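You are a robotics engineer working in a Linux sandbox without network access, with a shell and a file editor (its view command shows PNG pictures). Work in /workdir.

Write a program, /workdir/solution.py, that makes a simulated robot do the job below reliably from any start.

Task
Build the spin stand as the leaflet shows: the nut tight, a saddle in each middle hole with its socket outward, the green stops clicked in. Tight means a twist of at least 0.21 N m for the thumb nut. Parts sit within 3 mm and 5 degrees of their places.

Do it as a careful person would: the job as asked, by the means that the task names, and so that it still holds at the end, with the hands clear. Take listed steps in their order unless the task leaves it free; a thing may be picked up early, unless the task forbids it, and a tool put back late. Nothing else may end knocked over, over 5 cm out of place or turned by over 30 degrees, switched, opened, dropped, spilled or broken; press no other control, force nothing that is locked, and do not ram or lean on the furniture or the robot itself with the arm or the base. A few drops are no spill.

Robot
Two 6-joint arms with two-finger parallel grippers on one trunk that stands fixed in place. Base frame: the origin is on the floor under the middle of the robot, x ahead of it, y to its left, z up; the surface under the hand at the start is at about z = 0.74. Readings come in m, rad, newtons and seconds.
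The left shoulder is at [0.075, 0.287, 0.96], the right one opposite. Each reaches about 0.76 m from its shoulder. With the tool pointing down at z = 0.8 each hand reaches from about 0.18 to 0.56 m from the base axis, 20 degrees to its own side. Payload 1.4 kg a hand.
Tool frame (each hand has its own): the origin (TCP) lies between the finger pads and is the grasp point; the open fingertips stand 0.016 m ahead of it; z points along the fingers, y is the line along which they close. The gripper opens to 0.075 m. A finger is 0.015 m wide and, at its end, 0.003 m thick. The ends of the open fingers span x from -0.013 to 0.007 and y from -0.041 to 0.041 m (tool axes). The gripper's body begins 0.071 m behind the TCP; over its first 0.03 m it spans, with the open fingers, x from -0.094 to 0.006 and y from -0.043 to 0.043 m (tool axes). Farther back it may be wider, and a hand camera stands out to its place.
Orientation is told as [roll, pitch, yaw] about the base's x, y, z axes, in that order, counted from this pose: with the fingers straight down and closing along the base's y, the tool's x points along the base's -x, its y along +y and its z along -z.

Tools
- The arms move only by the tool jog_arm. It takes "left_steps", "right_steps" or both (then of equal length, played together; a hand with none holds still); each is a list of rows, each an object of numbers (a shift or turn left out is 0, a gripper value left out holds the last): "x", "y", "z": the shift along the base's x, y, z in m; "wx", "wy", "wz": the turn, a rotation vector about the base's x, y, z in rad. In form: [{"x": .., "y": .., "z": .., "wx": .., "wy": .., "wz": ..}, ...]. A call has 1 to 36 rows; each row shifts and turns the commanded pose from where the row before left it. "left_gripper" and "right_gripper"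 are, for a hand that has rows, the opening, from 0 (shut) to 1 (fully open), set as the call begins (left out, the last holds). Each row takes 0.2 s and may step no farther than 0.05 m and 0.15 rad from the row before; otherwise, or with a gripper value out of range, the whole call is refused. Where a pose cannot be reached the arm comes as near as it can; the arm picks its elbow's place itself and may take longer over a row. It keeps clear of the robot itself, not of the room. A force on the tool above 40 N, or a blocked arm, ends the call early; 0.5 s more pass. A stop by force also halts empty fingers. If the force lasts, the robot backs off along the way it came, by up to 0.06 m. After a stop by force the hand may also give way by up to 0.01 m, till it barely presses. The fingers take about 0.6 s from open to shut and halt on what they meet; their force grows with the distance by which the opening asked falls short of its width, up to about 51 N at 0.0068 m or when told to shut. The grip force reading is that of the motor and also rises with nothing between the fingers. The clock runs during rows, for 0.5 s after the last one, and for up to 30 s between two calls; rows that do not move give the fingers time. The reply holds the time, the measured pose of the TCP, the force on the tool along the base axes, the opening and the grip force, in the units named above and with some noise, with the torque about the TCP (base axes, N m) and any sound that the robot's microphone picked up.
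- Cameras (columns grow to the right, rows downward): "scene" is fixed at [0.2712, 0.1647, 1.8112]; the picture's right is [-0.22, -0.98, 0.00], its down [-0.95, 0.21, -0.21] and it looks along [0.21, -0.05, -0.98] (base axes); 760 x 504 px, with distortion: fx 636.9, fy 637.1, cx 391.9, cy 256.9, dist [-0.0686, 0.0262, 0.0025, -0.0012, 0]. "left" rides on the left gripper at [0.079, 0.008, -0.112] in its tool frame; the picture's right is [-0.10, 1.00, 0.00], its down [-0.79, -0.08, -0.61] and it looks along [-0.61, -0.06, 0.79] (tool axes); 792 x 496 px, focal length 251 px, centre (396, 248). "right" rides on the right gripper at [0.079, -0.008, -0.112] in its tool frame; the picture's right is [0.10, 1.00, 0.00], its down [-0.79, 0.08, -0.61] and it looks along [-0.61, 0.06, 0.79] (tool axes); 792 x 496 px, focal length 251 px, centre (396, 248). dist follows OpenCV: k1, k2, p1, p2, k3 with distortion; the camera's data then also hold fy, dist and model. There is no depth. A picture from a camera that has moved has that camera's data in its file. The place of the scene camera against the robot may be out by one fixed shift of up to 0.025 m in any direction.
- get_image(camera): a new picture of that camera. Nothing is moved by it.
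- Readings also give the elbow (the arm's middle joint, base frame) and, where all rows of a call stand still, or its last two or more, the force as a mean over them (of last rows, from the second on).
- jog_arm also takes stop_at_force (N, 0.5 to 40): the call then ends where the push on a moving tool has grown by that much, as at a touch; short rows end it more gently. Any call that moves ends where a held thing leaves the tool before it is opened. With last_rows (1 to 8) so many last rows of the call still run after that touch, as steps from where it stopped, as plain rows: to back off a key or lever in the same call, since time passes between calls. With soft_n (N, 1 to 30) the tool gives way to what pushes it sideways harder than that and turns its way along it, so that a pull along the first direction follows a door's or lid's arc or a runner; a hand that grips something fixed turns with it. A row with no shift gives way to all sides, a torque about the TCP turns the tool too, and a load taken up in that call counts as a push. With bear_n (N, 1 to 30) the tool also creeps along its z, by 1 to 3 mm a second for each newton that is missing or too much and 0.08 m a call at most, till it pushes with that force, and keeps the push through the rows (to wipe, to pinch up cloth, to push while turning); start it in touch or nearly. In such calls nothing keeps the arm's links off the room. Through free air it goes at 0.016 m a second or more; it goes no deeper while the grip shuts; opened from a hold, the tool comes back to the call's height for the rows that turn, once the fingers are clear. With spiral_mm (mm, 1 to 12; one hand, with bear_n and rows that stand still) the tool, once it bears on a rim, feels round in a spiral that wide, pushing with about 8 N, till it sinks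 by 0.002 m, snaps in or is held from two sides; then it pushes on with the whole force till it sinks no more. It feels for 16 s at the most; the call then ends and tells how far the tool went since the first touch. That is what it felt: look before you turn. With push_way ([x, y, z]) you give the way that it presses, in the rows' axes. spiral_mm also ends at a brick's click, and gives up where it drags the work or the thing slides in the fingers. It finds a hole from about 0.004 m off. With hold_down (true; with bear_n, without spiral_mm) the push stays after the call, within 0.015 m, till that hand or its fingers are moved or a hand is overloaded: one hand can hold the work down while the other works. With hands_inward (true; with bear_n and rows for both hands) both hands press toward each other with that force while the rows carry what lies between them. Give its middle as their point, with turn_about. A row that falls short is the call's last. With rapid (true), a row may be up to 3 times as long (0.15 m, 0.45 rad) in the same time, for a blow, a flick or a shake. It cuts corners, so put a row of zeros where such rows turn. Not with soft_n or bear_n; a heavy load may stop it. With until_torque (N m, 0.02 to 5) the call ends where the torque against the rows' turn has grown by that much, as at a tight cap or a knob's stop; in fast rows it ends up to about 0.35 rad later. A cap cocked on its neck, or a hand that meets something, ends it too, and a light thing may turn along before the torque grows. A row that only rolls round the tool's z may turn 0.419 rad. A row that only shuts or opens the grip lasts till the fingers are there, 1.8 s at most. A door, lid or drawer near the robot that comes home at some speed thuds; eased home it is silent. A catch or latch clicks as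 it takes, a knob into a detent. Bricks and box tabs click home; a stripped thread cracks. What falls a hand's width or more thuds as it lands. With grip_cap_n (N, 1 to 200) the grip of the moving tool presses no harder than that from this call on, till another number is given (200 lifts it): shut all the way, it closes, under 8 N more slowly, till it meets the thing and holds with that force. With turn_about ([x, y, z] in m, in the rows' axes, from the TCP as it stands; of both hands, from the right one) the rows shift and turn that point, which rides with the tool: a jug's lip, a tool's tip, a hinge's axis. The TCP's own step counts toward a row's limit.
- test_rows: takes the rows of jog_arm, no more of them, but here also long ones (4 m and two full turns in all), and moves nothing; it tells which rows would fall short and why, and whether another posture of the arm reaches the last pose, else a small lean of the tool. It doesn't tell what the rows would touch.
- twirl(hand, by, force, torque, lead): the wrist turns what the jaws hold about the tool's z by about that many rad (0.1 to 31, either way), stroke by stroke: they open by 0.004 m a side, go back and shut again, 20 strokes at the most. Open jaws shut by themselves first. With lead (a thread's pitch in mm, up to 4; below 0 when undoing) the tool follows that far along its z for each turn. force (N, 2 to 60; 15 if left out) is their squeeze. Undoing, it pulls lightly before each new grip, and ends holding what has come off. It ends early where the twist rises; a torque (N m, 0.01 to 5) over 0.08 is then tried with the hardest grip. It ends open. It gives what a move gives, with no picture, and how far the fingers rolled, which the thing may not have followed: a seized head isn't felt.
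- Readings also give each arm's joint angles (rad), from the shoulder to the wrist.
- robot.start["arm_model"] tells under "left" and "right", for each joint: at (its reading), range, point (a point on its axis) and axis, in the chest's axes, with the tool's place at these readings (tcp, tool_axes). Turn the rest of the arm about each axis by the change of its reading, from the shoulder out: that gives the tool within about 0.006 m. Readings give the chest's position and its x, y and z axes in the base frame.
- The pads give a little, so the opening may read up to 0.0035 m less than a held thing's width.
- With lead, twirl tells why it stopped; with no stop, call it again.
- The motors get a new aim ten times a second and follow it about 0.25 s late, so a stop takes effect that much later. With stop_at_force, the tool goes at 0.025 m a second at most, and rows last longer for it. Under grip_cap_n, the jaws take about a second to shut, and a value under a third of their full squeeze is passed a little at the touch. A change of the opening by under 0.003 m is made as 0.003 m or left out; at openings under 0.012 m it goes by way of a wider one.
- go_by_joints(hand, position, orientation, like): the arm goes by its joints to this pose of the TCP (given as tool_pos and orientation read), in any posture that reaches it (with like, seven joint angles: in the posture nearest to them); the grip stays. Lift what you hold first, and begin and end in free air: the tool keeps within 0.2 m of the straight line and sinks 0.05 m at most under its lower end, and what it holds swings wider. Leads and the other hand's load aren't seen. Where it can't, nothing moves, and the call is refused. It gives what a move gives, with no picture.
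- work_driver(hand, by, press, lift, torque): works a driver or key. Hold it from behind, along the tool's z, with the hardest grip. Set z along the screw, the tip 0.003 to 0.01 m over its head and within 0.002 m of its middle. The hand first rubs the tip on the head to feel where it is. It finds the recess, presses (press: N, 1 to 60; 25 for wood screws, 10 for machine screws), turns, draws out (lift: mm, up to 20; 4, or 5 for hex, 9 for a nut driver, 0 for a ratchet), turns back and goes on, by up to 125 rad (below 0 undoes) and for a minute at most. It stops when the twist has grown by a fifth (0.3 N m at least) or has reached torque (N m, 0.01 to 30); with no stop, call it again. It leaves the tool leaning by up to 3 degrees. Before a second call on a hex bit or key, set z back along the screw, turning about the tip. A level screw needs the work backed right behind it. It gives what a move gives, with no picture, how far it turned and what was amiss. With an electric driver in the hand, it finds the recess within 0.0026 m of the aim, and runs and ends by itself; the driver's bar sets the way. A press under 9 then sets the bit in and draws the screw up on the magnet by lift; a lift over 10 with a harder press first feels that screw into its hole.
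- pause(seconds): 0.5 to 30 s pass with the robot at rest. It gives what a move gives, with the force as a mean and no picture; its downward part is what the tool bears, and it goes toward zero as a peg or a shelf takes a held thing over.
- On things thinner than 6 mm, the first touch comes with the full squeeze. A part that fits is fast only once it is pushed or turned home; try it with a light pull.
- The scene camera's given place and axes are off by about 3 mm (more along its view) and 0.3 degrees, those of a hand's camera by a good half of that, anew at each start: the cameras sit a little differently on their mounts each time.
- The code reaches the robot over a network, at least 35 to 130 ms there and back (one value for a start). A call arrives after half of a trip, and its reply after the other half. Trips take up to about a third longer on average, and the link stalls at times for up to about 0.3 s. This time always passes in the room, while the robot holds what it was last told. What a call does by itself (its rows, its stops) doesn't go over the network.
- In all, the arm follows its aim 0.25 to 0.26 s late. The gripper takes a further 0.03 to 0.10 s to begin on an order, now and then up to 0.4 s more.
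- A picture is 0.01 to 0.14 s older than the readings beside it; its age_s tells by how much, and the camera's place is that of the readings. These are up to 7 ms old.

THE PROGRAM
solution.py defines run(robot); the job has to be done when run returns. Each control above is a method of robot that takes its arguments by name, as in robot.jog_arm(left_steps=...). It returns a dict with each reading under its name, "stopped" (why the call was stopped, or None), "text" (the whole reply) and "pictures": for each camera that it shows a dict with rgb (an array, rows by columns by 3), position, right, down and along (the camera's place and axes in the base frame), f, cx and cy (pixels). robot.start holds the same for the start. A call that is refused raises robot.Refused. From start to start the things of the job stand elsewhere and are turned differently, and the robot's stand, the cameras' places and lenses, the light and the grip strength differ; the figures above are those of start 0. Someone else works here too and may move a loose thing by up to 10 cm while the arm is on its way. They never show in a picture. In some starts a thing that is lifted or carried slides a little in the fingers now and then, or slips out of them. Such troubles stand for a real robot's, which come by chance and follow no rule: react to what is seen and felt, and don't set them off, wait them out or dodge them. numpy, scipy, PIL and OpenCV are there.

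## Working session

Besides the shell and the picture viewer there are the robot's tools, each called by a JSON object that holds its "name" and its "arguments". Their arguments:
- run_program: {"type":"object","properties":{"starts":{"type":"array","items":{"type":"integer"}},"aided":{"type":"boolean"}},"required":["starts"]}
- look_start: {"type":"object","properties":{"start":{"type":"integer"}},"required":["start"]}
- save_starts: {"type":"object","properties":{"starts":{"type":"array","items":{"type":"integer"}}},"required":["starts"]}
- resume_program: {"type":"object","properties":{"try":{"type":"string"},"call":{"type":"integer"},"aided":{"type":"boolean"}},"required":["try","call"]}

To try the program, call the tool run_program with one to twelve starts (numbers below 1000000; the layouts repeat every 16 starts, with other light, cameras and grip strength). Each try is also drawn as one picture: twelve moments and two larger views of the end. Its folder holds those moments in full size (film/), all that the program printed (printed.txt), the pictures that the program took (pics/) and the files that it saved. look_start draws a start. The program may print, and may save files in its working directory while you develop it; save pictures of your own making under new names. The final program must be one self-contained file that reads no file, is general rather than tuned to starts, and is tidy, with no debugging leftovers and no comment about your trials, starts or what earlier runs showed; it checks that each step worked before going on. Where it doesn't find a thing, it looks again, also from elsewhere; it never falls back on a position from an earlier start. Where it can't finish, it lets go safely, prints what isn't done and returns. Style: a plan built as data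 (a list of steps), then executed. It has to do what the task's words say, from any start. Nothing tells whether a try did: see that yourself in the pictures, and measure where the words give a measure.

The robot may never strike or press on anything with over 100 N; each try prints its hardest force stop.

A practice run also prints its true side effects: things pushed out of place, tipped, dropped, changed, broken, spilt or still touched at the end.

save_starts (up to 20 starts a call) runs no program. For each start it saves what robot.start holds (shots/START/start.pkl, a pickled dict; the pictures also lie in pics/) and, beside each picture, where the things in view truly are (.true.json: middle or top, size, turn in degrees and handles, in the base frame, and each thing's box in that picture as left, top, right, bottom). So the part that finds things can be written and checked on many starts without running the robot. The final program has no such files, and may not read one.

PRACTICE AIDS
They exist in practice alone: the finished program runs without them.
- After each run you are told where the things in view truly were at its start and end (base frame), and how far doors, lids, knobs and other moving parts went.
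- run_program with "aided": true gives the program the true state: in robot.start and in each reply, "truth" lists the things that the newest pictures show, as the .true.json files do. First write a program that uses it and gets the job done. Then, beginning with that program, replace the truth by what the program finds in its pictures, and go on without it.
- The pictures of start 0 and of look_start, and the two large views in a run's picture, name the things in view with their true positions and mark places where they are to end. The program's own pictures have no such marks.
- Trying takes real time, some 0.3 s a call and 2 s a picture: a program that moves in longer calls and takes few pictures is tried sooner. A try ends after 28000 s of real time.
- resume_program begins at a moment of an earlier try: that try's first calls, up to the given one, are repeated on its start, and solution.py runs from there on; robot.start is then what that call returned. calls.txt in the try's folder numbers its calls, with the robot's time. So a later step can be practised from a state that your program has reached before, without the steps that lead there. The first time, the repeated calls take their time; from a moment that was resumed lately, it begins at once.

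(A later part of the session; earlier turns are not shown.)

```bash
cd /workdir && cat src/k_builder.py
```

```text
# ---------------------------------------------------------------- building

HOVER = 5 * MM
TIGHT = 0.45
DRAG_FORCE = 3
UNCLICKED = 5.7 * MM


class Builder(Observer):
    """The skills that the plan's steps name."""

    def reach(self, move):
        """Comes down round a thing with open fingers."""
        hand, thing = move.hand, move.thing
        grip = inverse(thing.frame) @ move.tool
        top = carry(thing.frame, thing.kind.shape.corners)[:, 2].max()
        up = way_up(move.tool)
        hover = np.clip(top + 18 * MM - move.tool[2, 3] + move.opening / 2 * abs(move.tool[2, 1]), 8 * MM, 28 * MM) * up

        def goal(view):
            tool = (self.refit_carrier if thing.mounted else self.refit_lying)(hand, view, thing) @ grip
            change = step_between(move.tool, tool)
            if not thing.mounted and (length(change[:3]) > 6 * MM or length(change[3:]) > 0.2):
                raise Surprise(f"the {thing.kind.name} lies otherwise")
            return shifted(tool, hover)

        heights = [height for height in (0.08, 0.06) if not thing.mounted and hand.room(shifted(move.tool, height * up)) > 0.06]
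        self.go(hand, shifted(move.tool, max(heights, default=0.04) * up), move.opening)
        over = self.align(hand, goal, PAD, 1 if thing.mounted else 2)
        hand.glide_to(shifted(over, -hover))

    def take(self, move):
        hand, thing = move.hand, move.thing
        self.reach(move)
        if 1.2 * MM < hand.held_up < 4 * MM and hand.force[2] < 4:
            hand.glide_to(shifted(hand.aimed, -hand.held_up * Z))
        if hand.held_up > 6.5 * MM or hand.force[2] > 16:
            raise Trouble(f"a finger came down on something at the {thing.kind.name}")
        hand.set_opening(0)
        if abs(hand.opening + 1 * MM - move.width) > 4.5 * MM:
            hand.set_opening(move.opening)
            raise Trouble(f"the fingers missed the {thing.kind.name}")
        hand.load, hand.width = thing, move.width
        hand.held = hand.taken = self.find_grip(hand, move.held)
        hand.rise(25 * MM)

    def let_go(self, hand, play=7 * MM):
        hand.set_opening(hand.width + play)
        hand.load = None
        hand.rise(30 * MM)

    def slip_on(self, hand, over, seat, carrier, local, gap):
        """Lowers a held thing from over its seat, feeling for the hole if need be. Tells whether it may be let go."""
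        def engaged():
            view = self.look(hand)
            off = (self.refit_held(hand, view) - self.refit_carrier(hand, view, carrier) @ local)[:3, 3]
            return length(off[:2]) < 6 * MM and off[2] < max(min(gap + 4 * MM, seat.travel - 2.5 * MM), seat.travel - 7 * MM)

        depth = seat.travel - gap + 1 * MM
        for part in [part for part in np.array([4.5, 9, 22, 36]) * MM if part < depth - 2.5 * MM] + [depth]:
            hand.glide_to(shifted(over, -(HOVER + part) * Z), SLOW / 2 if part < 11 * MM else SLOW)
            if hand.held_up > 7 * MM or hand.force[2] > 9:
                break
        if engaged():
            return True
        hand.feel_down()
        return engaged()

    def click(self, hand, over, depth):
        """Pushes a stop from over its socket ever harder, but not so hard that the stand tips. Tells whether it clicked."""
        half, home = (shifted(over, -(HOVER + part) * Z) for part in (depth / 2, depth))
        hand.heard = ""
        hand.glide_to(half, SLOW / 2)
        for force in range(4, 25, 4):
            if "snap" not in hand.heard and hand.force[2] < 18:
                hand.press(half, force)
        for force in (4, 0):
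            hand.press(home if "snap" in hand.heard else half, force)
        return "snap" in hand.heard

    def plug_in(self, hand, over, seat, saddle):
        """Pushes a held stop into its socket. Tells whether it clicked, or else sticks there so that the saddle lifts with it."""
        hand.load.fast = self.click(hand, over, seat.travel)
        if hand.load.fast:
            return True
        pushed = hand.tool
        hand.glide_to(shifted(pushed, 7 * MM * Z))
        view = self.look(hand)
        sticks = 3 * MM < self.offset_of([view], saddle, self.in_front(hand, view, saddle))[2] < 12 * MM
        for force in (4, 0) if sticks else ():
            hand.press(pushed, force)
        return sticks

    def set_down(self, hand, seat, carrier, local, gap, farther):
        """Brings a held thing into its seat, and keeps hold of it. It aims farther off along the line of sight."""
        above, planned = (seat.travel + HOVER) * Z, hand.held

        def goal(view):
            held = inverse(view.tool) @ self.refit_held(hand, view)
            slide = step_between(planned, hand.held)
            if length(slide[:3]) > 4 * MM or length(slide[3:]) > 0.1:
                raise Surprise(f"the {hand.load.kind.name} has slid in the fingers")
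            frame = self.refit_carrier(hand, view, carrier) @ local
            return shifted(frame, above + farther * unit((frame[:3, 3] - view.place) * (1, 1, 0))) @ inverse(held)

        self.go(hand, shifted(carrier.frame @ local, above + 12 * MM * Z) @ inverse(hand.held), hand.opening)
        over = self.align(hand, goal, hand.held[:3, 3], 3)
        if not (self.plug_in(hand, over, seat, carrier) if seat.clicks else self.slip_on(hand, over, seat, carrier, local, gap)):
            hand.glide_to(shifted(over, 8 * MM * Z))
            hand.setbacks.append(over)
            raise Surprise(f"the {hand.load.kind.name} has missed its place")

    def put_down(self, hand, spots, costs):
        """Lays the held thing on the best of some free spots of the table; on its edge, if it has swung far in the fingers."""
        self.refit_held(hand, self.look(hand))
        try:
            frames, (index, gap) = spots, self.world.choose_frame(hand, spots, ON_TABLE, costs)
        except Trouble:
            frames = spots @ inverse(hand.taken) @ hand.held
            frames = shifted(frames, max(TABLE - carry(frames[0], hand.load.kind.shape.corners)[:, 2].min(), 0) * Z)
            index, gap = self.world.choose_frame(hand, frames, ON_TABLE, costs)
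        self.go(hand, shifted(frames[index], 30 * MM * Z) @ inverse(hand.held), hand.opening)
        over = self.align(hand, lambda view: shifted(frames[index], 10 * MM * Z) @ inverse(hand.held), PAD, 1)
        hand.glide_to(shifted(over, (gap - 11 * MM) * Z))
        hand.load.frame, hand.load.detours = spots[index], hand.load.detours + 3
        self.let_go(hand)

    def lay_aside(self, move):
        self.take(move)
        self.put_down(move.hand, *move.spots)

    def drag(self, thing):
        """Draws a bar over the table with shut fingertips, for as long as it follows as planned."""
        if thing.kind not in (SILVER_ARM, BLACK_ARM):
            raise Trouble(f"no way to bring the {thing.kind.name} to its place")
        hand, tools, frames = plan_drag(self.world, thing)
        self.reach(Move(hand, thing, tools[0], 0.0))
        lag = (hand.aimed - tools[0])[:3, 3]
        for last in range(7, len(tools) + 7, 7):
            last = min(last, len(tools) - 1)
            hand.press(shifted(tools[max(last - 7, 0):last + 1], lag), DRAG_FORCE)
            view = self.look(hand)
            reached = length((tools - view.tool)[:last + 1, :2, 3]).argmin()
            lag[:2] += 0.5 * (tools[last] - view.tool)[:2, 3]
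            thing.frame = frames[reached]
            self.refit_lying(hand, view, thing, 6 * MM)
            if length(carry(thing.frame, SPINE) - carry(frames[reached], SPINE)).max() > 15 * MM:
                break
        hand.press(hand.tool, 0)
        hand.rise(60 * MM)
        self.refit_lying(hand, self.look(hand), thing, 4 * MM)

    @contextlib.contextmanager
    def replanning(self):
        """A surprise while the hands are empty only calls for a new plan."""
        try:
            yield
        except Surprise:
            if any(hand.load for hand in self.hands):
                raise

    def make_room(self):
        """Lays aside the small parts that would be hard to take from under the rotor."""
        for seat in () if self.world.rotor else (SADDLE_SEAT, PEG_SEAT):
            for move in itertools.islice(iter(lambda: self.world.early_move(seat), None), 8):
                with self.replanning():
                    self.lay_aside(move)

    def free_hands(self):
        """Lets go of whatever the hands hold, and parks them."""
        for hand in sorted(self.hands, key=lambda hand: hand.busy):
            if not hand.parked:
                hand.setbacks.append(hand.tool)
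            if hand.lost_load:
                self.world.things.remove(hand.load)
                hand.load = None
            if hand.load:
                self.put_down(hand, *self.world.spots(hand.load, hand.load.kind.poses[-1]))
            elif self.world.things and not hand.parked:
                hand.set_opening(hand.opening + 7 * MM)
                hand.rise(30 * MM)
            hand.busy = False
            self.park(hand)

    def turn_rotor(self, angle):
        """Turns the rotor by an angle, or by as much of it as one grip allows."""
        for angle in (angle, angle / 2, angle / 4):
            move = next(self.world.rotor_grips(self.hands, angle), None)
            if move:
                break
        else:
            raise Trouble("no grip to turn the rotor by")
        hand = move.hand
        self.reach(move)
        hand.set_opening(0 if move.thing.kind is HUB else move.width + 2 * MM)
        hand.follow(hand.joints_for(self.world.spin(np.linspace(0, angle, 30)) @ hand.aimed), 0.4)
        self.world.turn_rotor(angle)
        hand.set_opening(move.opening)
        hand.rise(25 * MM)
        self.refit_carrier(hand, self.look(hand), move.thing)

    def fetch(self, seat):
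        """Gets a part for a seat into a hand, and gives that hand."""
        for _ in range(12):
            move = self.world.next_move(seat)
            with self.replanning():
                if move.hand is None:
                    self.drag(move.thing)
                elif move.turn:
                    self.turn_rotor(move.turn)
                elif move.spots:
                    self.lay_aside(move)
                else:
                    self.take(move)
                    return move.hand
        raise Trouble(f"no good grip on the {seat.kind.name}")

    def mount(self, seat):
        hand = self.fetch(seat)
        thing, free = hand.load, self.world.free_seats(seat)
        for farther in np.array([0, 0, -1.3, 1.3]) * MM:
            index, gap = self.world.choose_frame(hand, self.world.seat_frames(seat), seat)
            carrier, local = free[index]
            with contextlib.suppress(Surprise):
                self.set_down(hand, seat, carrier, local, gap, farther)
                break
        else:
            raise Trouble(f"the {thing.kind.name} doesn't go into its place")
        thing.frame, thing.mounted = carrier.frame @ local, True
        try:
            self.let_go(hand, 18 * MM if seat.clicks else 7 * MM)
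            self.check_seated(hand, thing, seat.slack, thing if thing.kind in (HUB, SILVER_ARM, BLACK_ARM) else carrier)
        except Trouble:
            thing.mounted = False
            raise
        for hand in self.hands:
            hand.setbacks = []

    def check_seated(self, hand, thing, slack, guide):
        view = self.look(hand)
        self.refit_carrier(hand, view, guide)
        if not sits(self.offset_of([view], thing, self.in_front(hand, view, thing)), slack):
            raise Trouble(f"the {thing.kind.name} doesn't sit right")

    def press_home(self, stop):
        """Pushes with shut fingertips on a stop that stands in its socket without having clicked."""
        world = self.world
        saddle = min(world.all(SADDLE, True), key=lambda saddle: length(saddle.place - stop.place))

        def approach(turn=0.0):
            return fingertip_tools(world, stop, carry(world.spin(turn) @ stop.frame, [(STOP_TOP + UNCLICKED + HOVER) * Z]))

        for _ in range(4):
            if not approach():
                self.turn_rotor(next(filter(approach, TURNS), np.pi))
        hand, (tool,) = approach()
        self.reach(Move(hand, saddle, tool, 0.0))
        self.click(hand, hand.aimed, UNCLICKED)
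        hand.rise(25 * MM)
        self.check_seated(hand, stop, SNUG, saddle)
        stop.fast = True

    def fill(self, seat):
        """Mounts parts till no seat of this kind is free, and sees that those which click have done so."""
        while True:
            for thing in self.world.all(seat.kind, True):
                if seat.clicks and not thing.fast:
                    self.press_home(thing)
            if not self.world.free_seats(seat):
                return
            self.mount(seat)

    def tighten(self):
        """Screws the nut down stroke by stroke, while the other hand keeps the rotor from turning."""
        hub, nut = self.world.all(HUB)[0], self.world.all(NUT)[0]
        if nut.fast:
            return
        (holder, hand, arc), planned = self.world.plan_screwing(), hub.place
        self.reach(holder)
        holder.hand.set_opening(holder.width + 3 * MM)
        holder.hand.busy = True
        middle = arc[len(arc) // 2]
        self.go(hand, shifted(middle, 0.04 * Z), SCREWING_OPENING)
        over = self.align(hand, lambda view: shifted(middle, self.refit_carrier(hand, view, hub)[:3, 3] - planned + 0.02 * Z), PAD, 2)
        hand.glide_to(shifted(over, -0.02 * Z))
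        arc, lift, seated = shifted(arc, (hand.aimed - middle)[:3, 3]), 0.0, False
        for _ in range(1000 // len(arc)):
            joints = hand.joints_for(shifted(arc, lift * Z))
            back = joints[length(joints - hand.aim).argmin()::-1]
            hand.play(np.vstack([hand.aim, paced(hand.side, [hand.aim, *back], 1.0)]), SCREWING_OPENING)
            lift += 0.4 * (arc[0] - hand.tool)[2, 3]
            hand.set_opening(0)
            if not seated:
                seated = hand.play(paced(hand.side, joints, 0.6), until_torque=0.3)
            elif self.pull_tight(hand, joints):
                break
            else:
                seated = False
        else:
            raise Trouble("the nut doesn't come tight")
        hand.set_opening(SCREWING_OPENING)
        hand.rise(30 * MM)
        nut.frame = hub.frame @ raised(64)
        self.check_seated(hand, nut, SNUG, hub)
        nut.fast = True
        self.park(hand)
        holder.hand.busy = False
        holder.hand.set_opening(holder.opening)
        holder.hand.rise(25 * MM)
        self.refit_carrier(holder.hand, self.look(holder.hand), holder.thing)

    def pull_tight(self, hand, joints):
        """Turns on in small steps till the twist, read at rest, is enough."""
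        for aim in joints[1:]:
            hand.play([aim] * 2)
            if hand.twist > TIGHT:
                return True
        return False

    def inspect(self):
        self.survey()
        if self.world.next_seat() or not all(stop.fast for stop in self.world.all(PEG)):
            raise Trouble("a part is not in its place")


# ---------------------------------------------------------------- the job

# A step that is done already does nothing, so after any trouble the plan is begun anew.
PLAN = [
    ("freeing the hands", Builder.free_hands),
    ("looking over the table", Builder.survey),
    ("making room for the rotor", Builder.make_room),
    ("the lower bearing ring", Builder.fill, LOWER_RING_SEAT),
    ("the ball cage", Builder.fill, CAGE_SEAT),
    ("the upper bearing ring", Builder.fill, UPPER_RING_SEAT),
    ("the red hub", Builder.fill, HUB_SEAT),
    ("the silver arm", Builder.fill, SILVER_SEAT),
    ("the black arm", Builder.fill, BLACK_SEAT),
    ("the clamp disc", Builder.fill, DISC_SEAT),
    ("the thumb nut", Builder.fill, NUT_SEAT),
    ("tightening the thumb nut", Builder.tighten),
    ("the saddles", Builder.fill, SADDLE_SEAT),
    ("the green stops", Builder.fill, PEG_SEAT),
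    ("the last look", Builder.inspect),
]
TRIES = 8


def run(robot):
    carry_out(Builder(robot), PLAN)


def carry_out(builder, plan):
    """Goes through the plan till it is done, or has failed TRIES times with no further part mounted."""
    failures, reached = collections.Counter(), 0
    while max(failures.values(), default=0) < TRIES:
        try:
            for index, (name, skill, *arguments) in enumerate(plan):
                reached = max(reached, index)
                skill(builder, *arguments)
            print("The spin stand is built.")
            return
        except Exception as trouble:
            print(f"Trouble with {name}: {trouble}")
            failures[len(builder.world.rotor)] += 1
        builder.free_hands()
    print("Not done:", ", ".join(step[0] for step in plan[reached:]))
```

```bash
cd /workdir && cat src/j_eyes.py src/h_hand.py
```

```text
# ---------------------------------------------------------------- looking and moving about

# Place, yaw, lean and roll of the left hand; the right one's are mirrored.
PARK = ((0.2, 0.5, 0.98), 0.6, 0.0, 0.0)
LOOKOUTS = (((0.37, 0.10, 0.91), -0.3, 0.0, 0.0), ((0.37, 0.36, 0.91), 0.3, 0.0, 0.15),
            ((0.55, 0.38, 0.90), 0.1, 0.4, -0.2), ((0.56, 0.16, 0.90), 0.2, 0.45, 0.1),
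            ((0.47, 0.01, 0.91), -0.9, 0.35, 0.0))
LOOKOUT_SHIFTS = ((0, 0, 0), (-0.05, 0.05, 0), (0.02, -0.05, 0.01), (-0.09, -0.02, 0), (0, 0.09, 0.02))
# Swing, shift and spin with which a held thing is sought, unless a fit of this quality is found already.
HELD_SEARCHES = ((0, 4 * MM, 0.15, 1), (0, 9 * MM, 0.4, SURE_FIT)) + tuple(
    (swing, 5 * MM, 0.2, GOOD_FIT) for swing in (0.5, -0.5, 0.95, -0.95))


def station(hand, place, yaw, lean, roll):
    return pose(np.multiply(place, (1, hand.outward, 1)), tool_axes(yaw * hand.outward, lean, roll * hand.outward))


def held_doubt(tool, held, shift, spin):
    """The covariance of a held thing that may have slid between the pads and turned about them."""
    lever = carry(tool, PAD) - carry(tool, held[:3, 3])
    return spread((shift, 0.3 * MM, shift), (0.02, spin, 0.02), lever, tool[:3, :3])


class Observer:
    """Moves the hands through free air, and keeps the world's model true to their pictures."""

    def __init__(self, robot):
        self.robot = robot
        self.hands = [Hand(robot, side) for side in ("left", "right")]
        self.world, self.map, self.scene_pose = World(self.hands), None, None
        self.surveys = 0

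    def travel(self, hand, tool, opening):
        """Takes a hand through free air. Its fingers move only once it has risen."""
        up, onward = self.world.route(hand, tool, opening)
        if hand.load or abs(opening - hand.opening) < 3 * MM:
            hand.follow([*up, *onward], 0.6 if hand.load else 1.0)
        else:
            if np.ptp(up, axis=0).any():
                hand.follow(up, 1.0)
            hand.follow(onward, 1.0, opening)
        hand.learn_aim(1.0)

    def go(self, hand, tool, opening):
        for other in self.hands:
            if other is not hand and not other.busy:
                self.park(other)
        self.travel(hand, tool, opening)

    def park(self, hand):
        if not hand.parked:
            self.travel(hand, station(hand, *PARK), hand.opening)
            hand.parked = True

    def look(self, hand):
        """A view from a hand, placed on the map. If it doesn't match the map, the arm gets time to come to rest."""
        view = hand.picture()
        self.map.place(view, hand.errors)
        if not view.hits and len(view.marks) >= 12:
            self.robot.pause(seconds=0.7)
            view = hand.picture()
            self.map.place(view, hand.errors)
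        view.tool = view.pose @ inverse(hand.errors.eye)
        return view

    def tour(self, hand, shift):
        """Views from a hand's lookouts, after which it parks."""
        views = []
        for (place, *angles), opening in zip(LOOKOUTS, itertools.cycle((FULL_OPENING, 0.035))):
            self.go(hand, station(hand, place + shift, *angles), opening)
            views.append(self.look(hand))
        self.park(hand)
        return views

    def survey(self):
        """Looks over the table, from elsewhere each time, and finds the things that aren't known or have moved."""
        for hand in self.hands:
            self.park(hand)
        views = [View(self.robot.get_image(camera="scene")["pictures"]["scene"])]
        shift = LOOKOUT_SHIFTS[self.surveys % len(LOOKOUT_SHIFTS)] + 0.04 * Z * bool(self.world.all(HUB, True))
        first, self.surveys = not self.world.things, self.surveys + 1
        if first:
            self.map = SpeckleMap(views[0])
        else:
            self.map.prepare(views[0])
            views[0].pose = self.scene_pose
        for hand in self.hands:
            own = self.tour(hand, shift)
            if first:
                hand.find_eye(own)
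            views += [view for view in own if view.hits]
        if first:
            self.set_up(views)
        else:
            self.review_stand(views)
        self.find_loose_things(views)

    def set_up(self, views):
        """Maps the table and finds what stands fixed on it."""
        self.map.refine(views, {hand.side: hand.errors for hand in self.hands})
        self.scene_pose = views[0].pose
        self.world.table = Solid(np.vstack([self.map.spots - Z, self.map.spots + Z]))
        for fit in search(views, BASE, 1, []):
            self.world.things = [Thing(BASE, fit.frame), Thing(JIG, find_jig(views, fit.frame).frame)]
        if not self.world.things:
            raise Trouble("the base is not in sight")

    def find_loose_things(self, views):
        """Finds the leaflet and the parts that aren't mounted anew: by their colours, where they were, or where they belong."""
        world = self.world
        old = [thing for thing in world.things if thing.kind not in (BASE, JIG) and not thing.mounted]
        world.things = [thing for thing in world.things if thing not in old]
        posts = [world.all(JIG)[0].frame @ pose(np.r_[post, 0] * MM) @ ON_TRAY[0] for post in POSTS]
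        for kind in (LEAFLET,) + PARTS:
            before, missing, seat = [thing for thing in old if thing.kind is kind], kind.count - len(world.all(kind)), world.next_seat()
            due = self.surveys > 1 and seat is not None and seat.kind is kind
            hints = [thing.frame for thing in before] + posts * (kind.poses is ON_TRAY)
            hints += list(shifted(world.seat_frames(seat)[::len(seat.poses) // 5 + 1], 3 * MM * Z)) if due else []
            for fit in search(views, kind, missing, world.shapes(), hints, world.table) if missing else ():
                detours = [thing.detours for thing in before if length(thing.place - fit.frame[:3, 3]) < 0.04]
                world.things.append(Thing(kind, fit.frame, detours=max(detours, default=0)))
                if due and world.free_seats(seat):
                    world.settle(world.things[-1], seat)

    def fit_mounted(self, views, thing, others, spin=0.05, turn=0.0, rise=0.0):
        frame = shifted(self.world.spin(turn) @ thing.frame, rise * Z)
        return fit_shape(best_views(views, thing.kind.shape, frame), thing.kind.shape, frame,
                         spread((MM, MM, 2 * MM), (0.02, 0.02, spin * (len(thing.kind.yaws) > 1 or thing.kind is HUB))), others)

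    def offset_of(self, views, thing, others):
        """The step from a mounted thing's pose to where it is seen, there or somewhat higher. Far off if it isn't seen."""
        low, high = (self.fit_mounted(views, thing, others, rise=rise) for rise in (0, 7 * MM))
        fit = high if high.quality > 1.1 * low.quality else low
        return self.world.offsets(thing.frame, fit.frame) if fit.quality > GOOD_FIT else np.ones(6)

    def review_stand(self, views):
        """Finds where the base stands and how the rotor is turned, and forgets the saddles and stops that aren't in place."""
        world, base = self.world, self.world.all(BASE)[0]
        for _ in range(2):
            for fit in search(views, BASE, 1, world.shapes(base, *world.all(JIG)), [base.frame]):
                world.shift_stand(fit.frame[:3, 3] - world.axis)
        guides = world.all(SILVER_ARM, True) or world.all(HUB, True)
        riders = world.all(SADDLE, True) + world.all(PEG, True)

        def trial(angle):
            fit = self.fit_mounted(views, guides[0], world.shapes(guides[0], turn=angle), 0.15, angle)
            angle = wrap(yaw_of(fit.frame) - yaw_of(guides[0].frame))
            worth = sum(self.fit_mounted(views, thing, world.shapes(thing, turn=angle), turn=angle).quality
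                        for thing in riders if fit.quality > GOOD_FIT)
            return 3 * fit.quality + worth - 0.05 * abs(angle), angle

        if guides:
            world.turn_rotor(max(map(trial, steps_of(20, 360)))[1])
        for thing in riders:
            if not sits(self.offset_of(views, thing, world.shapes(thing)), SNUG):
                world.things.remove(thing)

    def in_front(self, hand, view, *without):
        """All that may hide a thing in a hand's view, apart from that hand's gripper."""
        load = [(hand.load.kind.shape, view.tool @ hand.held)] if hand.load and hand.load not in without else []
        return self.world.obstacles(hand, *without) + load

    def refit_lying(self, hand, view, thing, shift=2 * MM):
        """Updates a loose thing from a view. One that isn't near its place is forgotten."""
        others = self.in_front(hand, view, thing)
        fit = fit_lying([view], thing.kind, thing.frame, others, shift, 0.06, 1.08)
        if fit.quality < SURE_FIT:
            fit = better(fit, fit_lying([view], thing.kind, thing.frame, others, 3 * shift, 0.15, 1.08, thing.kind.slack))
        if fit.quality > GOOD_FIT:
            thing.frame = fit.frame
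        elif fit.points >= 12 and fit.quality < POOR_FIT:
            self.world.things.remove(thing)
            raise Trouble(f"the {thing.kind.name} is not where it was")
        return thing.frame

    def fit_held(self, hand, view, held, doubt):
        others = self.in_front(hand, view, hand.load) + [(view.gripper, view.tool)]
        return fit_shape([view.unmasked()], hand.load.kind.shape, view.tool @ held, doubt, others)

    def refit_held(self, hand, view):
        """Where the load is in a view. If it has slid or swung in the fingers, its grip is updated."""
        best = close = self.fit_held(hand, view, hand.held, held_doubt(view.tool, hand.held, 0.6 * MM, 0.015))
        for swing, shift, spin, unless in HELD_SEARCHES:
            if best.quality < unless:
                held = pose(PAD, turn(swing * Y)) @ pose(-PAD) @ hand.held
                best = better(best, self.fit_held(hand, view, held, held_doubt(view.tool, held, shift, spin)))
        if best is not close:
            hand.held = inverse(view.tool) @ best.frame
        return best.frame

    def find_grip(self, hand, planned):
        """How the load lies between the fingers that have just shut on it, and may have pushed it over the table."""
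        view, thing = self.look(hand), hand.load
        fit = self.fit_held(hand, view, inverse(view.tool) @ thing.frame, lying_doubt(thing.kind, thing.frame, 2 * MM, 0.03))
        frame = fit.frame if fit.quality > GOOD_FIT else thing.frame
        off = step_between(np.eye(4), inverse(view.tool @ pose(PAD)) @ frame @ inverse(planned) @ pose(PAD))
        return nudged(pose(PAD), off * (1, 0, 1, 1, 1, 0)) @ pose(-PAD) @ planned

    def refit_carrier(self, hand, view, carrier):
        """Where the base or a part of the rotor is in a view. The stand's place and the rotor's turn are updated."""
        world = self.world
        telling = carrier.kind is not BASE and not (carrier.kind is HUB and world.all(SILVER_ARM, True))
        for spin in (0.15, 0.02) if telling else (0.002,):
            doubt = spread((1.2 * MM, 1.2 * MM, 0.3 * MM), (0.003, 0.003, spin), world.axis + 0.08 * Z - carrier.place)
            fit = fit_shape([view], carrier.kind.shape, carrier.frame, doubt, self.in_front(hand, view, carrier))
            if fit.quality > GOOD_FIT and telling:
                world.turn_rotor(wrap(yaw_of(fit.frame) - yaw_of(carrier.frame)))
        if fit.quality > GOOD_FIT:
            world.shift_stand(0.4 * (fit.frame - carrier.frame)[:3, 3])
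        elif fit.points > 50 and fit.quality < POOR_FIT:
            raise Trouble(f"the {carrier.kind.name} is not where it was")
        return fit.frame

    def align(self, hand, find_goal, point, samples):
        """Brings the aim onto the tool pose that find_goal tells from a view, and gives that pose.

        The arm jitters, so it comes down some times. point is what has to be exact, in the tool's frame.
        """
        joints = hand.aim
        for count in range(1, samples + 5):
            view = self.look(hand)
            goal = hand.tool @ inverse(view.tool) @ find_goal(view)
            change = step_between(hand.errors.tool(joints) @ pose(point), goal @ pose(point))
            if count > 2 and length(change[:3]) < 2.5 * MM:
                goal = hand.errors.tool((joints + hand.errors.joints(goal)) / 2)
            joints, miss = hand.errors.joints(goal), step_between(hand.aimed @ pose(point), goal @ pose(point))
            if count > samples and length(miss[:2]) < 1.2 * MM / samples and length(miss[3:]) < 0.02:
                break
            hand.sink_to(shifted(goal, (count == 1) * 3 * MM * Z))
            hand.learn_aim(max(1 / count, 0.3))
        if length(miss[:2]) > 3 * MM or length(miss[3:]) > 0.08:
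            hand.setbacks.append(goal)
            raise Surprise(f"the {hand.side} hand doesn't get to its goal")
        return goal


# ---------------------------------------------------------------- one arm

ROW_KEYS = ("x", "y", "z", "wx", "wy", "wz")
FULL_OPENING = 0.075
RUN_UP = np.array([0.006, 0.01, 0.01, 0.025, 0.025, 0.025])
STIFFNESS = np.array([200, 200, 200, 10, 10, 10])
SLOW = 0.1


def paced(side, path, speed):
    """Joint aims, one for each row, along a path of joint angles, starting and ending gently."""
    path = np.asarray(path)
    fine = np.concatenate([np.linspace(a, b, 10, endpoint=False) for a, b in zip(path, path[1:])] + [path[-1:]])
    poses = forward(side, fine)
    steps = step_between(poses[:-1], poses[1:])
    effort = np.max([length(steps[:, :3]) / 0.045, length(steps[:, 3:]) / 0.135,
                     np.abs(np.diff(fine, axis=0)).max(-1) / 0.16], 0) / speed
    way = np.r_[0, np.cumsum(effort + 1e-9)]
    for count in itertools.count(1):
        rates = np.minimum(np.minimum(np.arange(1, count + 1), np.arange(count, 0, -1)) / 3, 1)
        if rates.sum() >= way[-1]:
            marks = np.cumsum(rates) / rates.sum() * way[-1]
            return np.stack([np.interp(marks, way, column) for column in fine.T], -1)


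class Hand:
    """An arm with its gripper and camera. Poses are true ones, in the frame of the map.

    aim is where the joints should come to rest, on average, if nothing is in the tool's way.
    """

    def __init__(self, robot, side):
        self.robot, self.side, self.outward = robot, side, 1 if side == "left" else -1
        self.read(robot.start)
        self.errors = ArmErrors(side, inverse(read_tool(robot.start, side)) @ View(robot.start["pictures"][side]).told)
        self.aim = self.joints
        self.load = self.held = self.taken = self.width = None
        self.heard, self.setbacks = "", []
        self.parked = self.busy = False

    def read(self, reply):
        self.reply = reply
        self.joints = solve_joints(self.side, read_tool(reply, self.side))
        self.opening = reply[self.side + "_opening"]
        self.force = np.array(reply.get(self.side + "_mean force", reply[self.side + "_force"]))
        self.twist = reply[self.side + "_torque"][2]

    @property
    def tool(self):
        return self.errors.tool(self.joints)

    @property
    def aimed(self):
        return self.errors.tool(self.aim)

    @property
    def lost_load(self):
        return self.load is not None and self.opening < self.width - 8 * MM

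    @property
    def held_up(self):
        """How far above its aim the tool has come to rest."""
        return (self.tool - self.aimed)[2, 3]

    def room(self, tools):
        return joint_room(self.side, self.errors.joints(tools))

    def joints_for(self, tool):
        return within_range(self.side, self.errors.joints(tool))

    def play(self, aims, opening=None, **stops):
        """Sends joint aims as rows. Tells whether they ended early, as the stops allow."""
        grip = {} if opening is None else {self.side + "_gripper": float(np.clip(opening / FULL_OPENING, 0, 1))}
        poses = forward(self.side, np.vstack([self.aim, aims]))
        rows = [dict(zip(ROW_KEYS, map(float, step))) for step in step_between(poses[:-1], poses[1:])]
        self.parked = False
        for first in range(0, len(rows), 36):
            self.read(self.robot.jog_arm(**{self.side + "_steps": rows[first:first + 36]}, **grip, **stops))
            self.heard += self.reply.get("heard") or ""
            if self.reply["stopped"] or "out of reach" in self.reply["text"]:
                self.aim = self.joints
                if stops and self.reply["stopped"]:
                    return True
                raise Trouble(f"the {self.side} arm fell short: {self.reply['stopped'] or 'out of reach'}")
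        self.aim = np.array(aims[-1])
        if self.lost_load:
            raise Trouble(f"the {self.load.kind.name} slipped out of the fingers")
        return False

    def set_opening(self, opening):
        self.play([self.aim], opening)

    def follow(self, path, speed, opening=None):
        self.play(paced(self.side, [self.aim, *path], speed), opening)

    def glide_to(self, tool, speed=SLOW):
        """Moves the aim along a straight line."""
        step = step_between(self.aimed, tool)
        count = int(length(step[:3]) / (10 * MM)) + 1
        self.follow(self.joints_for(nudged(self.aimed, np.outer(np.arange(1, count + 1) / count, step))), speed)

    def rise(self, height):
        goal = shifted(self.aimed, height * (Z if self.load else way_up(self.aimed)))
        self.glide_to(goal, 3 * SLOW)
        if not self.load and length((self.tool - self.aimed)[:3, 3]) > 8 * MM:
            self.learn_aim(1.0)
            self.glide_to(goal, 3 * SLOW)

    def sink_to(self, tool):
        """Comes down onto a pose after a short run-up, so that friction always acts alike."""
        goal = self.joints_for(tool)
        rise = self.joints_for(shifted(tool, 10 * MM * Z)) - goal
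        start = within_range(self.side, goal + np.where(rise < -0.002, -1, 1) * np.maximum(np.abs(rise), RUN_UP))
        self.play(np.vstack([paced(self.side, [self.aim, start], 3 * SLOW), start, paced(self.side, [start, goal], SLOW)]))

    def press(self, tools, force):
        """Pushes down at a pose or along poses. The soft joints are aimed past them by as much as the force will bend them."""
        path = [joints - force * jacobian(self.side, joints)[2] / STIFFNESS for joints in np.atleast_2d(self.joints_for(tools))]
        path = np.clip(path, JOINT_RANGE[:, 0] + 0.03, JOINT_RANGE[:, 1] - 0.03)
        self.play(np.vstack([paced(self.side, [self.aim, *path], 2 * SLOW), path[-1]]))

    def feel_down(self):
        """Lets a held thing that bears on a rim find its hole, and pushes it on lightly. A stop then slackens the arm."""
        if not self.play([self.aim] * 2, bear_n=4, spiral_mm=4, push_way=[0, 0, -1]):
            self.aim = self.joints
            self.play(self.joints_for(shifted(self.tool, np.outer(np.arange(1, 7), -2 * MM * Z))), stop_at_force=1.5)

    def learn_aim(self, share):
        """Takes in where the joints have come to rest in free air."""
        if self.force[2] > 9 and self.held_up > 3 * MM:
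            raise Trouble(f"the {self.side} hand has come down on something")
        self.aim = self.aim + share * (self.joints - self.aim)

    def picture(self):
        """A new view, in which the hand's own gripper is masked."""
        view = View(self.robot.get_image(camera=self.side)["pictures"][self.side], self.side)
        self.joints = self.errors.joints_of(view)
        view.gripper = gripper_shape(self.opening)
        tool = view.told @ inverse(self.errors.eye)
        for solid in view.gripper.solids:
            corners = np.clip(view.pixels(carry(tool, solid.corners)), -3000, 3000).astype(np.int32)
            cv2.fillConvexPoly(view.hidden, cv2.convexHull(corners), 1)
        view.hidden = cv2.dilate(view.hidden, np.ones((5, 5), np.uint8))
        return view

    def find_eye(self, views):
        """Finds how the camera truly sits on the gripper, from the fingers in its views."""
        steps = []
        for view in views:
            own = view.unmasked()
            own.pose = self.errors.told_eye
            fit = fit_shape([own], view.gripper, np.eye(4), spread(2 * MM, 0.002))
            steps.append(step_between(np.eye(4), fit.frame))
        self.errors.eye = inverse(nudged(np.eye(4), np.median(steps, 0))) @ self.errors.told_eye
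```

```bash
cd /workdir && cat src/g_fitting.py src/g_search.py src/e_shapes.py
```

```text
# ---------------------------------------------------------------- fitting a shape to pictures

def likeness(rgb, table_tone, ranges, lenient=False):
    """From 0 to 1: how well colours lie in their ranges. A lenient test allows for deep shade."""
    red, green, blue = np.moveaxis(np.log(rgb + 6), -1, 0)
    limits, total = (ranges + table_tone[:, None]).astype(np.float32), 0
    hue = 0.07 + 0.12 * np.clip(np.float32(table_tone[2] - 0.4) - green, 0, 1) if lenient else 0.05
    for index, (tone, width) in enumerate(((red - green, hue), (blue - green, hue), (green, 0.5 if lenient else 0.25))):
        total = total + ((tone - np.clip(tone, limits[..., index, 0], limits[..., index, 1])) / width) ** 2
    return np.exp(-0.5 * total)


def hidden_by(shapes, eye, points):
    """Which points one of the (shape, frame) pairs hides from an eye."""
    rays, result = unit(points - eye), np.zeros(len(points), bool)
    for shape, frame in shapes:
        way = carry(frame, shape.middle) - eye
        if (way @ way - (rays @ way) ** 2 < shape.radius ** 2).any():
            result |= shape.blocks(frame, eye, points)
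    return result


class Outline:
    """Points on a shape's visible edges in one view, and how edge-like the picture is across them."""
    STEP = 0.5

    def __init__(self, view, shape, frame, others, spacing):
        eye = carry(inverse(frame), view.place)
        start, end, first, second = shape.edges.transpose(1, 0, 2)
        fronts = [((eye - start) * normal).sum(-1) > 0 for normal in (first, second)]
        rim = fronts[0] != fronts[1]
        usable = rim | (fronts[0] & ((first * second).sum(-1) < 0.85))
        corners = carry(frame, shape.edges[:, :2])
        usable &= view.shows(view.pixels(corners)).any(-1) & ((corners - view.place) @ view.pose[:3, 2] > 0.03).all(-1)
        spans = length(np.diff(view.pixels(corners), axis=1)[:, 0]) * usable
        ends = np.cumsum(spans)
        marks = np.arange(0.5 * spacing, ends[-1], max(spacing, ends[-1] / 500))
        edge = np.searchsorted(ends, marks)
        part = (ends[edge] - marks) / spans[edge]
        along, outward = (end - start)[edge], unit(first + second)[edge]
        local = start[edge] + part[:, None] * along
        across = unit(np.cross(local - eye, along))
        across *= np.sign((across * outward).sum(-1) + 1e-9)[:, None]
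        points, lifted = carry(frame, local), carry(frame, local + 0.3 * MM * outward)
        seen = view.shows(view.pixels(points))
        seen[seen] = ~hidden_by([(shape, frame), *others], view.place, lifted[seen])
        self.view, self.edge, self.part, self.local = view, edge[seen], part[seen], local[seen]
        self.rim, self.ranges = rim[self.edge], shape.ranges[self.edge]
        self.pixels = view.pixels(points[seen])
        tangent = unit(view.pixels(carry(frame, self.local + 1e-4 * unit(along[seen]))) - self.pixels)
        self.normals = tangent[:, ::-1] * (1, -1)
        aside = view.pixels(carry(frame, self.local + 1e-4 * across[seen])) - self.pixels
        self.normals *= np.sign((self.normals * aside).sum(-1))[:, None]

    def __len__(self):
        return len(self.local)

    def offsets(self, frame):
        """How far the points move outward if the shape stands at frame, and the derivatives."""
        points = carry(frame, self.local)
        by_point = np.einsum("ni,nij->nj", self.normals * self.view.focal, projection(self.view.pose, points)[1])
        return (((self.view.pixels(points) - self.pixels) * self.normals).sum(-1),
                by_step(by_point[:, None], points - frame[:3, 3])[:, 0])

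    def scan(self, reach):
        """Samples the picture across the points, up to reach pixels either way."""
        self.half = int(reach / self.STEP)
        across = np.arange(-self.half - 5, self.half + 6)[:, None] * self.STEP * self.normals[:, None]
        sideways = (self.normals[:, ::-1] * (1, -1))[:, None]
        lines = [(self.pixels[:, None] + across + aside * sideways).astype(np.float32) for aside in (-1, 0, 1)]
        colours = sum(cv2.remap(self.view.rgb, line, None, cv2.INTER_LINEAR, borderMode=cv2.BORDER_REPLICATE)
                      .astype(np.float32) for line in lines) / 3
        colours = (colours[:, :-2] + 2 * colours[:, 1:-1] + colours[:, 2:]) / 4
        self.jump = length(colours[:, 5:-3] - colours[:, 3:-5])
        level = length(colours[:, 4:-4]) + 60
        inner = likeness(colours[:, :-8], self.view.table_tone, self.ranges[:, None], True)
        outer = likeness(colours[:, 8:], self.view.table_tone, self.ranges[:, None])
        strength = 1 - np.exp(-(self.jump / level / 0.06) ** 2)
        peaks = (self.jump >= np.roll(self.jump, 1, 1)) & (self.jump > np.roll(self.jump, -1, 1))
        peaks[:, [0, -1]] = False
        self.answer = (peaks * strength * (0.1 + 0.9 * inner) * self.view.shows(lines[1][:, 5:-5])
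                       * np.where(self.rim[:, None], 1 - 0.6 * outer, 0.6 * outer)).astype(np.float32)

    def score(self, offsets, width):
        """The summed answers for columns of offsets, with the answers widened."""
        kernel = np.exp(-0.5 * (np.arange(-12, 13) / 4.0) ** 2)
        wide = self.answer.copy()
        for shift in range(1, int(3 * width / self.STEP) + 1):
            fade = np.interp(shift * self.STEP / width, np.arange(13) / 4.0, kernel[12:])
            wide[:, shift:] = np.maximum(wide[:, shift:], fade * self.answer[:, :-shift])
            wide[:, :-shift] = np.maximum(wide[:, :-shift], fade * self.answer[:, shift:])
        index = np.rint(offsets / self.STEP).astype(int) + self.half
        inside = (index >= 0) & (index <= 2 * self.half)
        return (np.take_along_axis(wide, np.clip(index, 0, 2 * self.half), 1) * inside).sum(0)

    def nearest(self, offsets, width):
        """For each point the likeliest edge near its offset: where it lies and how sure it is."""
        grid = np.arange(-self.half, self.half + 1) * self.STEP
        rated = self.answer / (1 + ((grid - offsets[:, None]) / width) ** 2) ** 2
        rows, best = np.arange(len(self)), np.clip(rated.argmax(1), 1, 2 * self.half - 1)
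        before, top, after = (self.jump[rows, best + shift] for shift in (-1, 0, 1))
        fine = np.clip(0.5 * (after - before) / np.maximum(2 * top - before - after, 1e-6), -0.5, 0.5)
        return grid[best] + fine * self.STEP, rated[rows, best]


@dataclass
class Fit:
    frame: np.ndarray
    quality: float = 0.0
    points: int = 0


def fit_shape(views, shape, frame, doubt, others=()):
    """The pose near frame at which a shape's edges fit the views best; doubt is frame's covariance.

    A seventh unknown lets all outlines swell a little, as blur and contrast make them do.
    """
    values, vectors = np.linalg.eigh(doubt)
    root = np.c_[vectors * np.sqrt(np.maximum(values, 0)), np.zeros(6)]
    state, result = np.zeros(7), Fit(frame)
    draws = np.random.default_rng(0).standard_normal((7, 1200))
    draws[:, 0] = draws[6] = 0
    for scope in (1.0, 0.35, 0.0):
        now = nudged(frame, root @ state)
        outlines = [line for line in (Outline(view, shape, now, others, 2.5) for view in views) if len(line) > 3]
        if not outlines:
            return Fit(frame)
        scores = -1.5 * ((state[:, None] + scope * draws) ** 2).sum(0)
        for line in outlines:
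            slope = line.offsets(now)[1] @ root * scope
            swing = np.percentile(length(slope), 80)
            line.scan(np.clip(3 + 2.5 * swing, 4, 40))
            line.width = np.clip(0.25 * swing, 0.8, 3.0)
            scores += line.score(slope @ draws, line.width) if scope else 0
        state = state + scope * draws[:, scores.argmax()]
        for widen in (2.0, 1.5, 1.0, 1.0):
            normal, pull, support = np.eye(7), -state, 0.0
            for line in outlines:
                offsets, slope = line.offsets(nudged(frame, root @ state))
                slope = slope @ root
                slope[:, 6] = 0.25 * line.rim
                offsets = offsets + slope[:, 6] * state[6]
                found, weight = line.nearest(offsets, widen * line.width * 1.3)
                normal = normal + slope.T @ (slope * weight[:, None]) / line.width ** 2
                pull = pull + slope.T @ (weight * (found - offsets)) / line.width ** 2
                support += np.minimum(weight / np.where(line.rim, 0.6, 0.4), 1).sum()
            state = state + np.linalg.solve(normal, pull)
        count = sum(map(len, outlines))
        result = Fit(nudged(frame, root @ state), support / count, count)
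    return result


# ---------------------------------------------------------------- finding things on the table

POOR_FIT = 0.18
GOOD_FIT = 0.3
SURE_FIT = 0.39
CELL = 2 * MM
CORNER = np.array([0.19, -0.76])
CELLS = (340, 760)


def colour_map(views, colour, height):
    """Seen from above, how much the plane at this height has a colour, over all the views."""
    grid = np.stack(np.meshgrid(*(np.arange(1.5, count, 4) for count in CELLS), indexing="ij"), -1) * CELL + CORNER
    points = np.concatenate([grid, np.full(grid.shape[:2] + (1,), height)], -1)
    total, weights = np.zeros((2,) + CELLS, np.float32)
    for view in views:
        rays = points - view.place
        sharpness = (-rays[..., 2] * view.focal[0] / length(rays) ** 2 / 1000) ** 2 * (rays @ view.pose[:3, 2] > 0.04)
        pixels = cv2.resize(view.pixels(points).astype(np.float32), CELLS[::-1])
        weight = cv2.resize(sharpness.astype(np.float32), CELLS[::-1]) * cv2.remap(
            (view.hidden == 0).astype(np.uint8), pixels, None, cv2.INTER_NEAREST)
        seen = weight > 0.01
        rgb = cv2.remap(view.rgb, pixels, None, cv2.INTER_LINEAR)[seen].astype(np.float32)
        total[seen] += weight[seen] * likeness(rgb, view.table_tone, np.array(COLOURS[colour]))
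        weights += weight
    return total / (weights + 0.03)


def stencil(outlines):
    """Weights that add up what lies within convex outlines and take off what lies round them."""
    half = int(max(np.abs(outline).max() for outline in outlines) / CELL) + 6
    inside = np.zeros((2 * half + 1, 2 * half + 1), np.uint8)
    for outline in outlines:
        corners = np.rint((outline[:, ::-1] / CELL + half) * 16).astype(np.int32)
        cv2.fillConvexPoly(inside, cv2.convexHull(corners), 1, shift=4)
    near, far = (cv2.dilate(inside, cv2.getStructuringElement(cv2.MORPH_ELLIPSE, (size, size))) for size in (3, 11))
    return (inside / inside.sum() - (far - near) / (far - near).sum()).astype(np.float32)


def likely_frames(views, kind, lying):
    """Poses at which patches of the kind's colour and footprint lie, with their scores."""
    pieces = [carry(lying, solid.corners) for solid in kind.shape.solids if solid.colour == kind.colour]
    height = np.max([piece[:, 2].max() - min(0.3 * np.ptp(piece[:, 2]), 8 * MM) for piece in pieces])
    if kind is LEAFLET:
        pieces, height = [np.minimum(pieces[0], (0.03, 1, 0))], 0
    colours = colour_map(views, kind.colour, TABLE + height)
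    best, yaws = np.zeros((2,) + CELLS, np.float32)
    for yaw in kind.yaws:
        weights = stencil([carry(flat_pose((0, 0, 0), yaw), piece)[:, :2] for piece in pieces])
        score = cv2.filter2D(colours, -1, weights, borderType=cv2.BORDER_REPLICATE)
        yaws[score > best], best = yaw, np.maximum(best, score)
    peaks = np.argwhere((best >= cv2.dilate(best, np.ones((13, 13), np.uint8))) & (best > 0.08))
    return [(best[tuple(peak)], flat_pose(np.r_[peak * CELL + CORNER, TABLE], yaws[tuple(peak)]) @ lying)
            for peak in peaks]


def best_views(views, shape, frame, count=3):
    """The views that show most of a shape, and largest."""
    points = carry(frame, shape.edges[::max(1, len(shape.edges) // 40), 0])

    def worth(view):
        ahead = (points - view.place) @ view.pose[:3, 2] > 0.03
        return (view.shows(view.pixels(points)) * ahead * view.focal[0] / length(points - view.place)).mean()

    return sorted(views, key=worth, reverse=True)[:count]


def lying_doubt(kind, frame, shift, spin, slack=NO_SLACK):
    """The covariance of a thing that may have slid and turned on the table about its middle."""
    return spread((shift, shift, slack[0]), (*slack[1:], 0 if kind.round else spin),
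                  frame[:3, :3] @ kind.shape.middle, turn(yaw_of(frame) * Z))


def fit_lying(views, kind, frame, others, shift, spin, favour=1.0, slack=NO_SLACK):
    """The fit of a thing that lies near frame, or near the twin of that pose if that is better by favour."""
    starts = [frame] + ([frame @ kind.twin] if kind.twin is not None else [])
    fits = [fit_shape(views, kind.shape, start, lying_doubt(kind, start, shift, spin, slack), others) for start in starts]
    worths = [fit.quality * np.sqrt(fit.points) for fit in fits]
    return fits[-1] if worths[-1] > favour * worths[0] else fits[0]


def better(fit, wider):
    """A fit, or one from a wider search if that is clearly better."""
    return wider if wider.quality > max(1.25 * fit.quality, SURE_FIT) else fit


def overlap(kind, frame, others):
    """Whether a thing at frame would lie inside one of the others, or just under it."""
    points = carry(frame, kind.shape.inside(kind.colour)) + np.multiply.outer((0, 6 * MM, 12 * MM), Z)[:, None]
    return any((shape.distance(where, points) < 0).any(0).mean() > 0.3 for shape, where in others)


def find_jig(views, base):
    """The jig, which stands round the base, turned to where the wood is."""
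    frames = flat_pose(base[:3, 3], np.array(steps_of(2, 360)))
    cells = (carry(frames, JIG.shape.inside("wood"))[..., :2] - CORNER) / CELL
    wood = cv2.remap(colour_map(views, "wood", TABLE + 8 * MM), cells[..., ::-1].astype(np.float32), None, cv2.INTER_LINEAR)
    frame = frames[wood.sum(-1).argmax()]
    return fit_shape(best_views(views, JIG.shape, frame, 4), JIG.shape, frame, spread((MM, MM, 0.2 * MM), (0, 0, 0.03)))


def search(views, kind, count, others, hints=(), table=None):
    """Up to count things of a kind that aren't among the others, which are (shape, frame) pairs.

    hints are poses to be tried besides those that the colours suggest on the table.
    """
    guesses = [(score, frame) for lying in kind.poses for score, frame in likely_frames(views, kind, lying)
               if not overlap(kind, frame, others) and (table is None or table.distance(frame[:3, 3]) < 20 * MM)]
    guesses = sorted(guesses, key=lambda guess: -guess[0])[:(count + 2) * len(kind.poses)]
    guesses = [guess for guess in guesses if guess[0] > 0.3 * guesses[0][0]]
    fits = []
    for score, frame in guesses + [(None, frame) for frame in hints if not overlap(kind, frame, others)]:
        chosen, favour, aloft = best_views(views, kind.shape, frame, 4), 1.0 if score else 1.15, frame[2, 3] > STAND_LEVEL
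        spin = 0.2 if len(kind.yaws) == 1 or aloft else kind.yaws[1] - kind.yaws[0]
        slack = (4 * MM, 0.06, 0.06) if aloft else kind.slack if kind is LEAFLET or frame[2, 3] > TABLE + 2 * MM else NO_SLACK
        fit = fit_lying(chosen, kind, frame, others, 25 * MM if kind is LEAFLET else 3 * MM, spin, favour, slack)
        fit = fit_lying(chosen, kind, fit.frame, others, 1.5 * MM, spin / 2, favour, np.divide(slack, 2))
        if fit.quality > (SURE_FIT if aloft else GOOD_FIT):
            fits.append((fit.quality * favour * min(score or 1, 0.5) ** 0.3 * (1.05 if slack is NO_SLACK else 1), fit))
    found = []
    for _, fit in sorted(fits, key=lambda pair: -pair[0]):
        if len(found) < count and not overlap(kind, fit.frame, others + [(kind.shape, old.frame) for old in found]):
            found.append(fit)
    return found


# ---------------------------------------------------------------- shapes

# Ranges of (red over green, blue over green, green), as logarithms against the table's tone.
COLOURS = {
    "yellow": [(-0.05, 0.6), (-3.0, -0.7), (-1.8, 1.0)],
    "green": [(-3.0, -0.4), (-1.0, 0.6), (-2.2, 0.7)],
    "red": [(0.25, 3.5), (-0.45, 0.8), (-3.5, 0.3)],
    "blue": [(-3.0, -0.35), (0.33, 1.6), (-2.5, 0.3)],
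    "black": [(-0.3, 0.1), (0.0, 0.6), (-3.5, -0.65)],
    "steel": [(-0.25, 0.0), (0.11, 0.5), (-1.0, 1.0)],
    "white": [(-0.25, -0.02), (0.12, 0.5), (-0.1, 1.2)],
    "brass": [(0.05, 0.6), (-1.6, -0.45), (-1.6, 0.7)],
    "wood": [(0.1, 0.5), (-0.9, -0.2), (-1.3, 0.4)],
}


class Solid:
    """A convex piece of one colour: its planes, and its edges with the normals on their two sides."""

    def __init__(self, corners, colour=None):
        self.corners, self.colour = np.asarray(corners, float), colour
        hull = ConvexHull(self.corners)
        self.planes = np.unique(hull.equations.round(7), axis=0)
        normals, edges = hull.equations[:, :3], []
        for facet, (indices, neighbours) in enumerate(zip(hull.simplices, hull.neighbors)):
            for corner, other in enumerate(neighbours):
                if other > facet and normals[facet] @ normals[other] < 0.99999:
                    edges.append([*self.corners[np.delete(indices, corner)], normals[facet], normals[other]])
        self.edges = np.array(edges)
        self.middle = (self.corners.min(0) + self.corners.max(0)) / 2
        self.radius = length(self.corners - self.middle).max()

    def distance(self, points):
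        """A lower bound on the distance of points; below zero inside."""
        return (points @ self.planes[:, :3].T + self.planes[:, 3]).max(-1)

    def blocks(self, eye, points):
        """Whether the piece stands between an eye and points."""
        at_eye = self.planes[:, :3] @ eye + self.planes[:, 3]
        rise = at_eye - (points @ self.planes[:, :3].T + self.planes[:, 3])
        crossing = at_eye / np.where(np.abs(rise) < 1e-12, 1e-12, rise)
        enter = np.where(rise > -1e-12, crossing, 0).max(-1)
        return np.maximum(enter, 0) < np.where(rise < -1e-12, crossing, 1).min(-1, initial=1)


def circle(radius, height, sides=32, middle=(0, 0)):
    angles = np.arange(sides) * 2 * np.pi / sides
    return np.c_[radius * np.cos(angles) + middle[0], radius * np.sin(angles) + middle[1],
                 np.full(sides, height)] * MM


def lathe(colour, *profile, sides=32):
    """A round piece through (radius, height) pairs in mm."""
    return Solid(np.vstack([circle(radius, height, sides) for radius, height in profile]), colour)


def box(colour, xs, ys, zs):
    return Solid(np.array(list(itertools.product(xs, ys, zs))) * MM, colour)


def hole(colour, radius, height, middle=(0, 0), facing=Z):
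    """The rim of a hole in a level face, as edges."""
    rim = circle(radius, height, 24, middle)
    after = np.roll(rim, -1, 0)
    return colour, np.stack([rim, after, np.tile(facing, (24, 1)), unit(rim.mean(0) - (rim + after) / 2)], 1)


def in_pieces(edges):
    """The edges cut into pieces of 6 mm at most."""
    counts = np.ceil(length(edges[:, 1] - edges[:, 0]) / (6 * MM)).astype(int)
    pieces = np.repeat(edges, counts, 0)
    span = (pieces[:, 1] - pieces[:, 0]) / np.repeat(counts, counts)[:, None]
    pieces[:, 0] += span * np.concatenate([np.arange(count) for count in counts])[:, None]
    pieces[:, 1] = pieces[:, 0] + span
    return pieces


class Shape:
    """Solids and holes. A part's origin is the middle of its underside, with z up."""

    def __init__(self, solids, holes=()):
        self.solids = solids
        groups = [(solid.colour, self.free_edges(solid)) for solid in solids if solid.colour] + list(holes)
        self.edges = np.vstack([edges for _, edges in groups] or [np.zeros((0, 4, 3))])
        self.ranges = np.array([COLOURS[colour] for colour, edges in groups for _ in edges])
        self.corners = np.vstack([solid.corners for solid in solids])
        self.middle = (self.corners.min(0) + self.corners.max(0)) / 2
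        self.radius = length(self.corners - self.middle).max()

    def free_edges(self, solid):
        """The edges of a solid, without those where it joins another."""
        edges = in_pieces(solid.edges)
        first, second = edges[:, 2], edges[:, 3]
        cosine = (first * second).sum(-1, keepdims=True)
        free = np.ones(len(edges), bool)
        for face, side in ((first, second), (second, first)):
            probes = edges[:, :2].mean(1) + 0.1 * MM * face - 0.4 * MM * unit(side - cosine * face)
            for other in self.solids:
                free &= (other is solid) | (other.distance(probes) > 0)
        return edges[free]

    def inside(self, colour):
        """Points well inside the solids of a colour."""
        return np.vstack([0.35 * solid.middle + 0.65 * solid.corners for solid in self.solids if solid.colour == colour])

    def distance(self, frame, points):
        """A lower bound on the distance of points, exact enough within 5 cm."""
        local = carry(inverse(frame), points)
        result = np.maximum(self.corners.min(0) - local, local - self.corners.max(0)).max(-1)
        near = result < 0.05
        if near.any():
            result[near] = np.min([solid.distance(local[near]) for solid in self.solids], 0)
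        return result

    def blocks(self, frame, eye, points):
        eye, points = carry(inverse(frame), eye), carry(inverse(frame), points)
        rays, result = unit(points - eye), np.zeros(len(points), bool)
        for solid in self.solids:
            way = solid.middle - eye
            near = ~result & (way @ way - (rays @ way) ** 2 < solid.radius ** 2)
            if near.any():
                result[near] = solid.blocks(eye, points[near])
        return result
```

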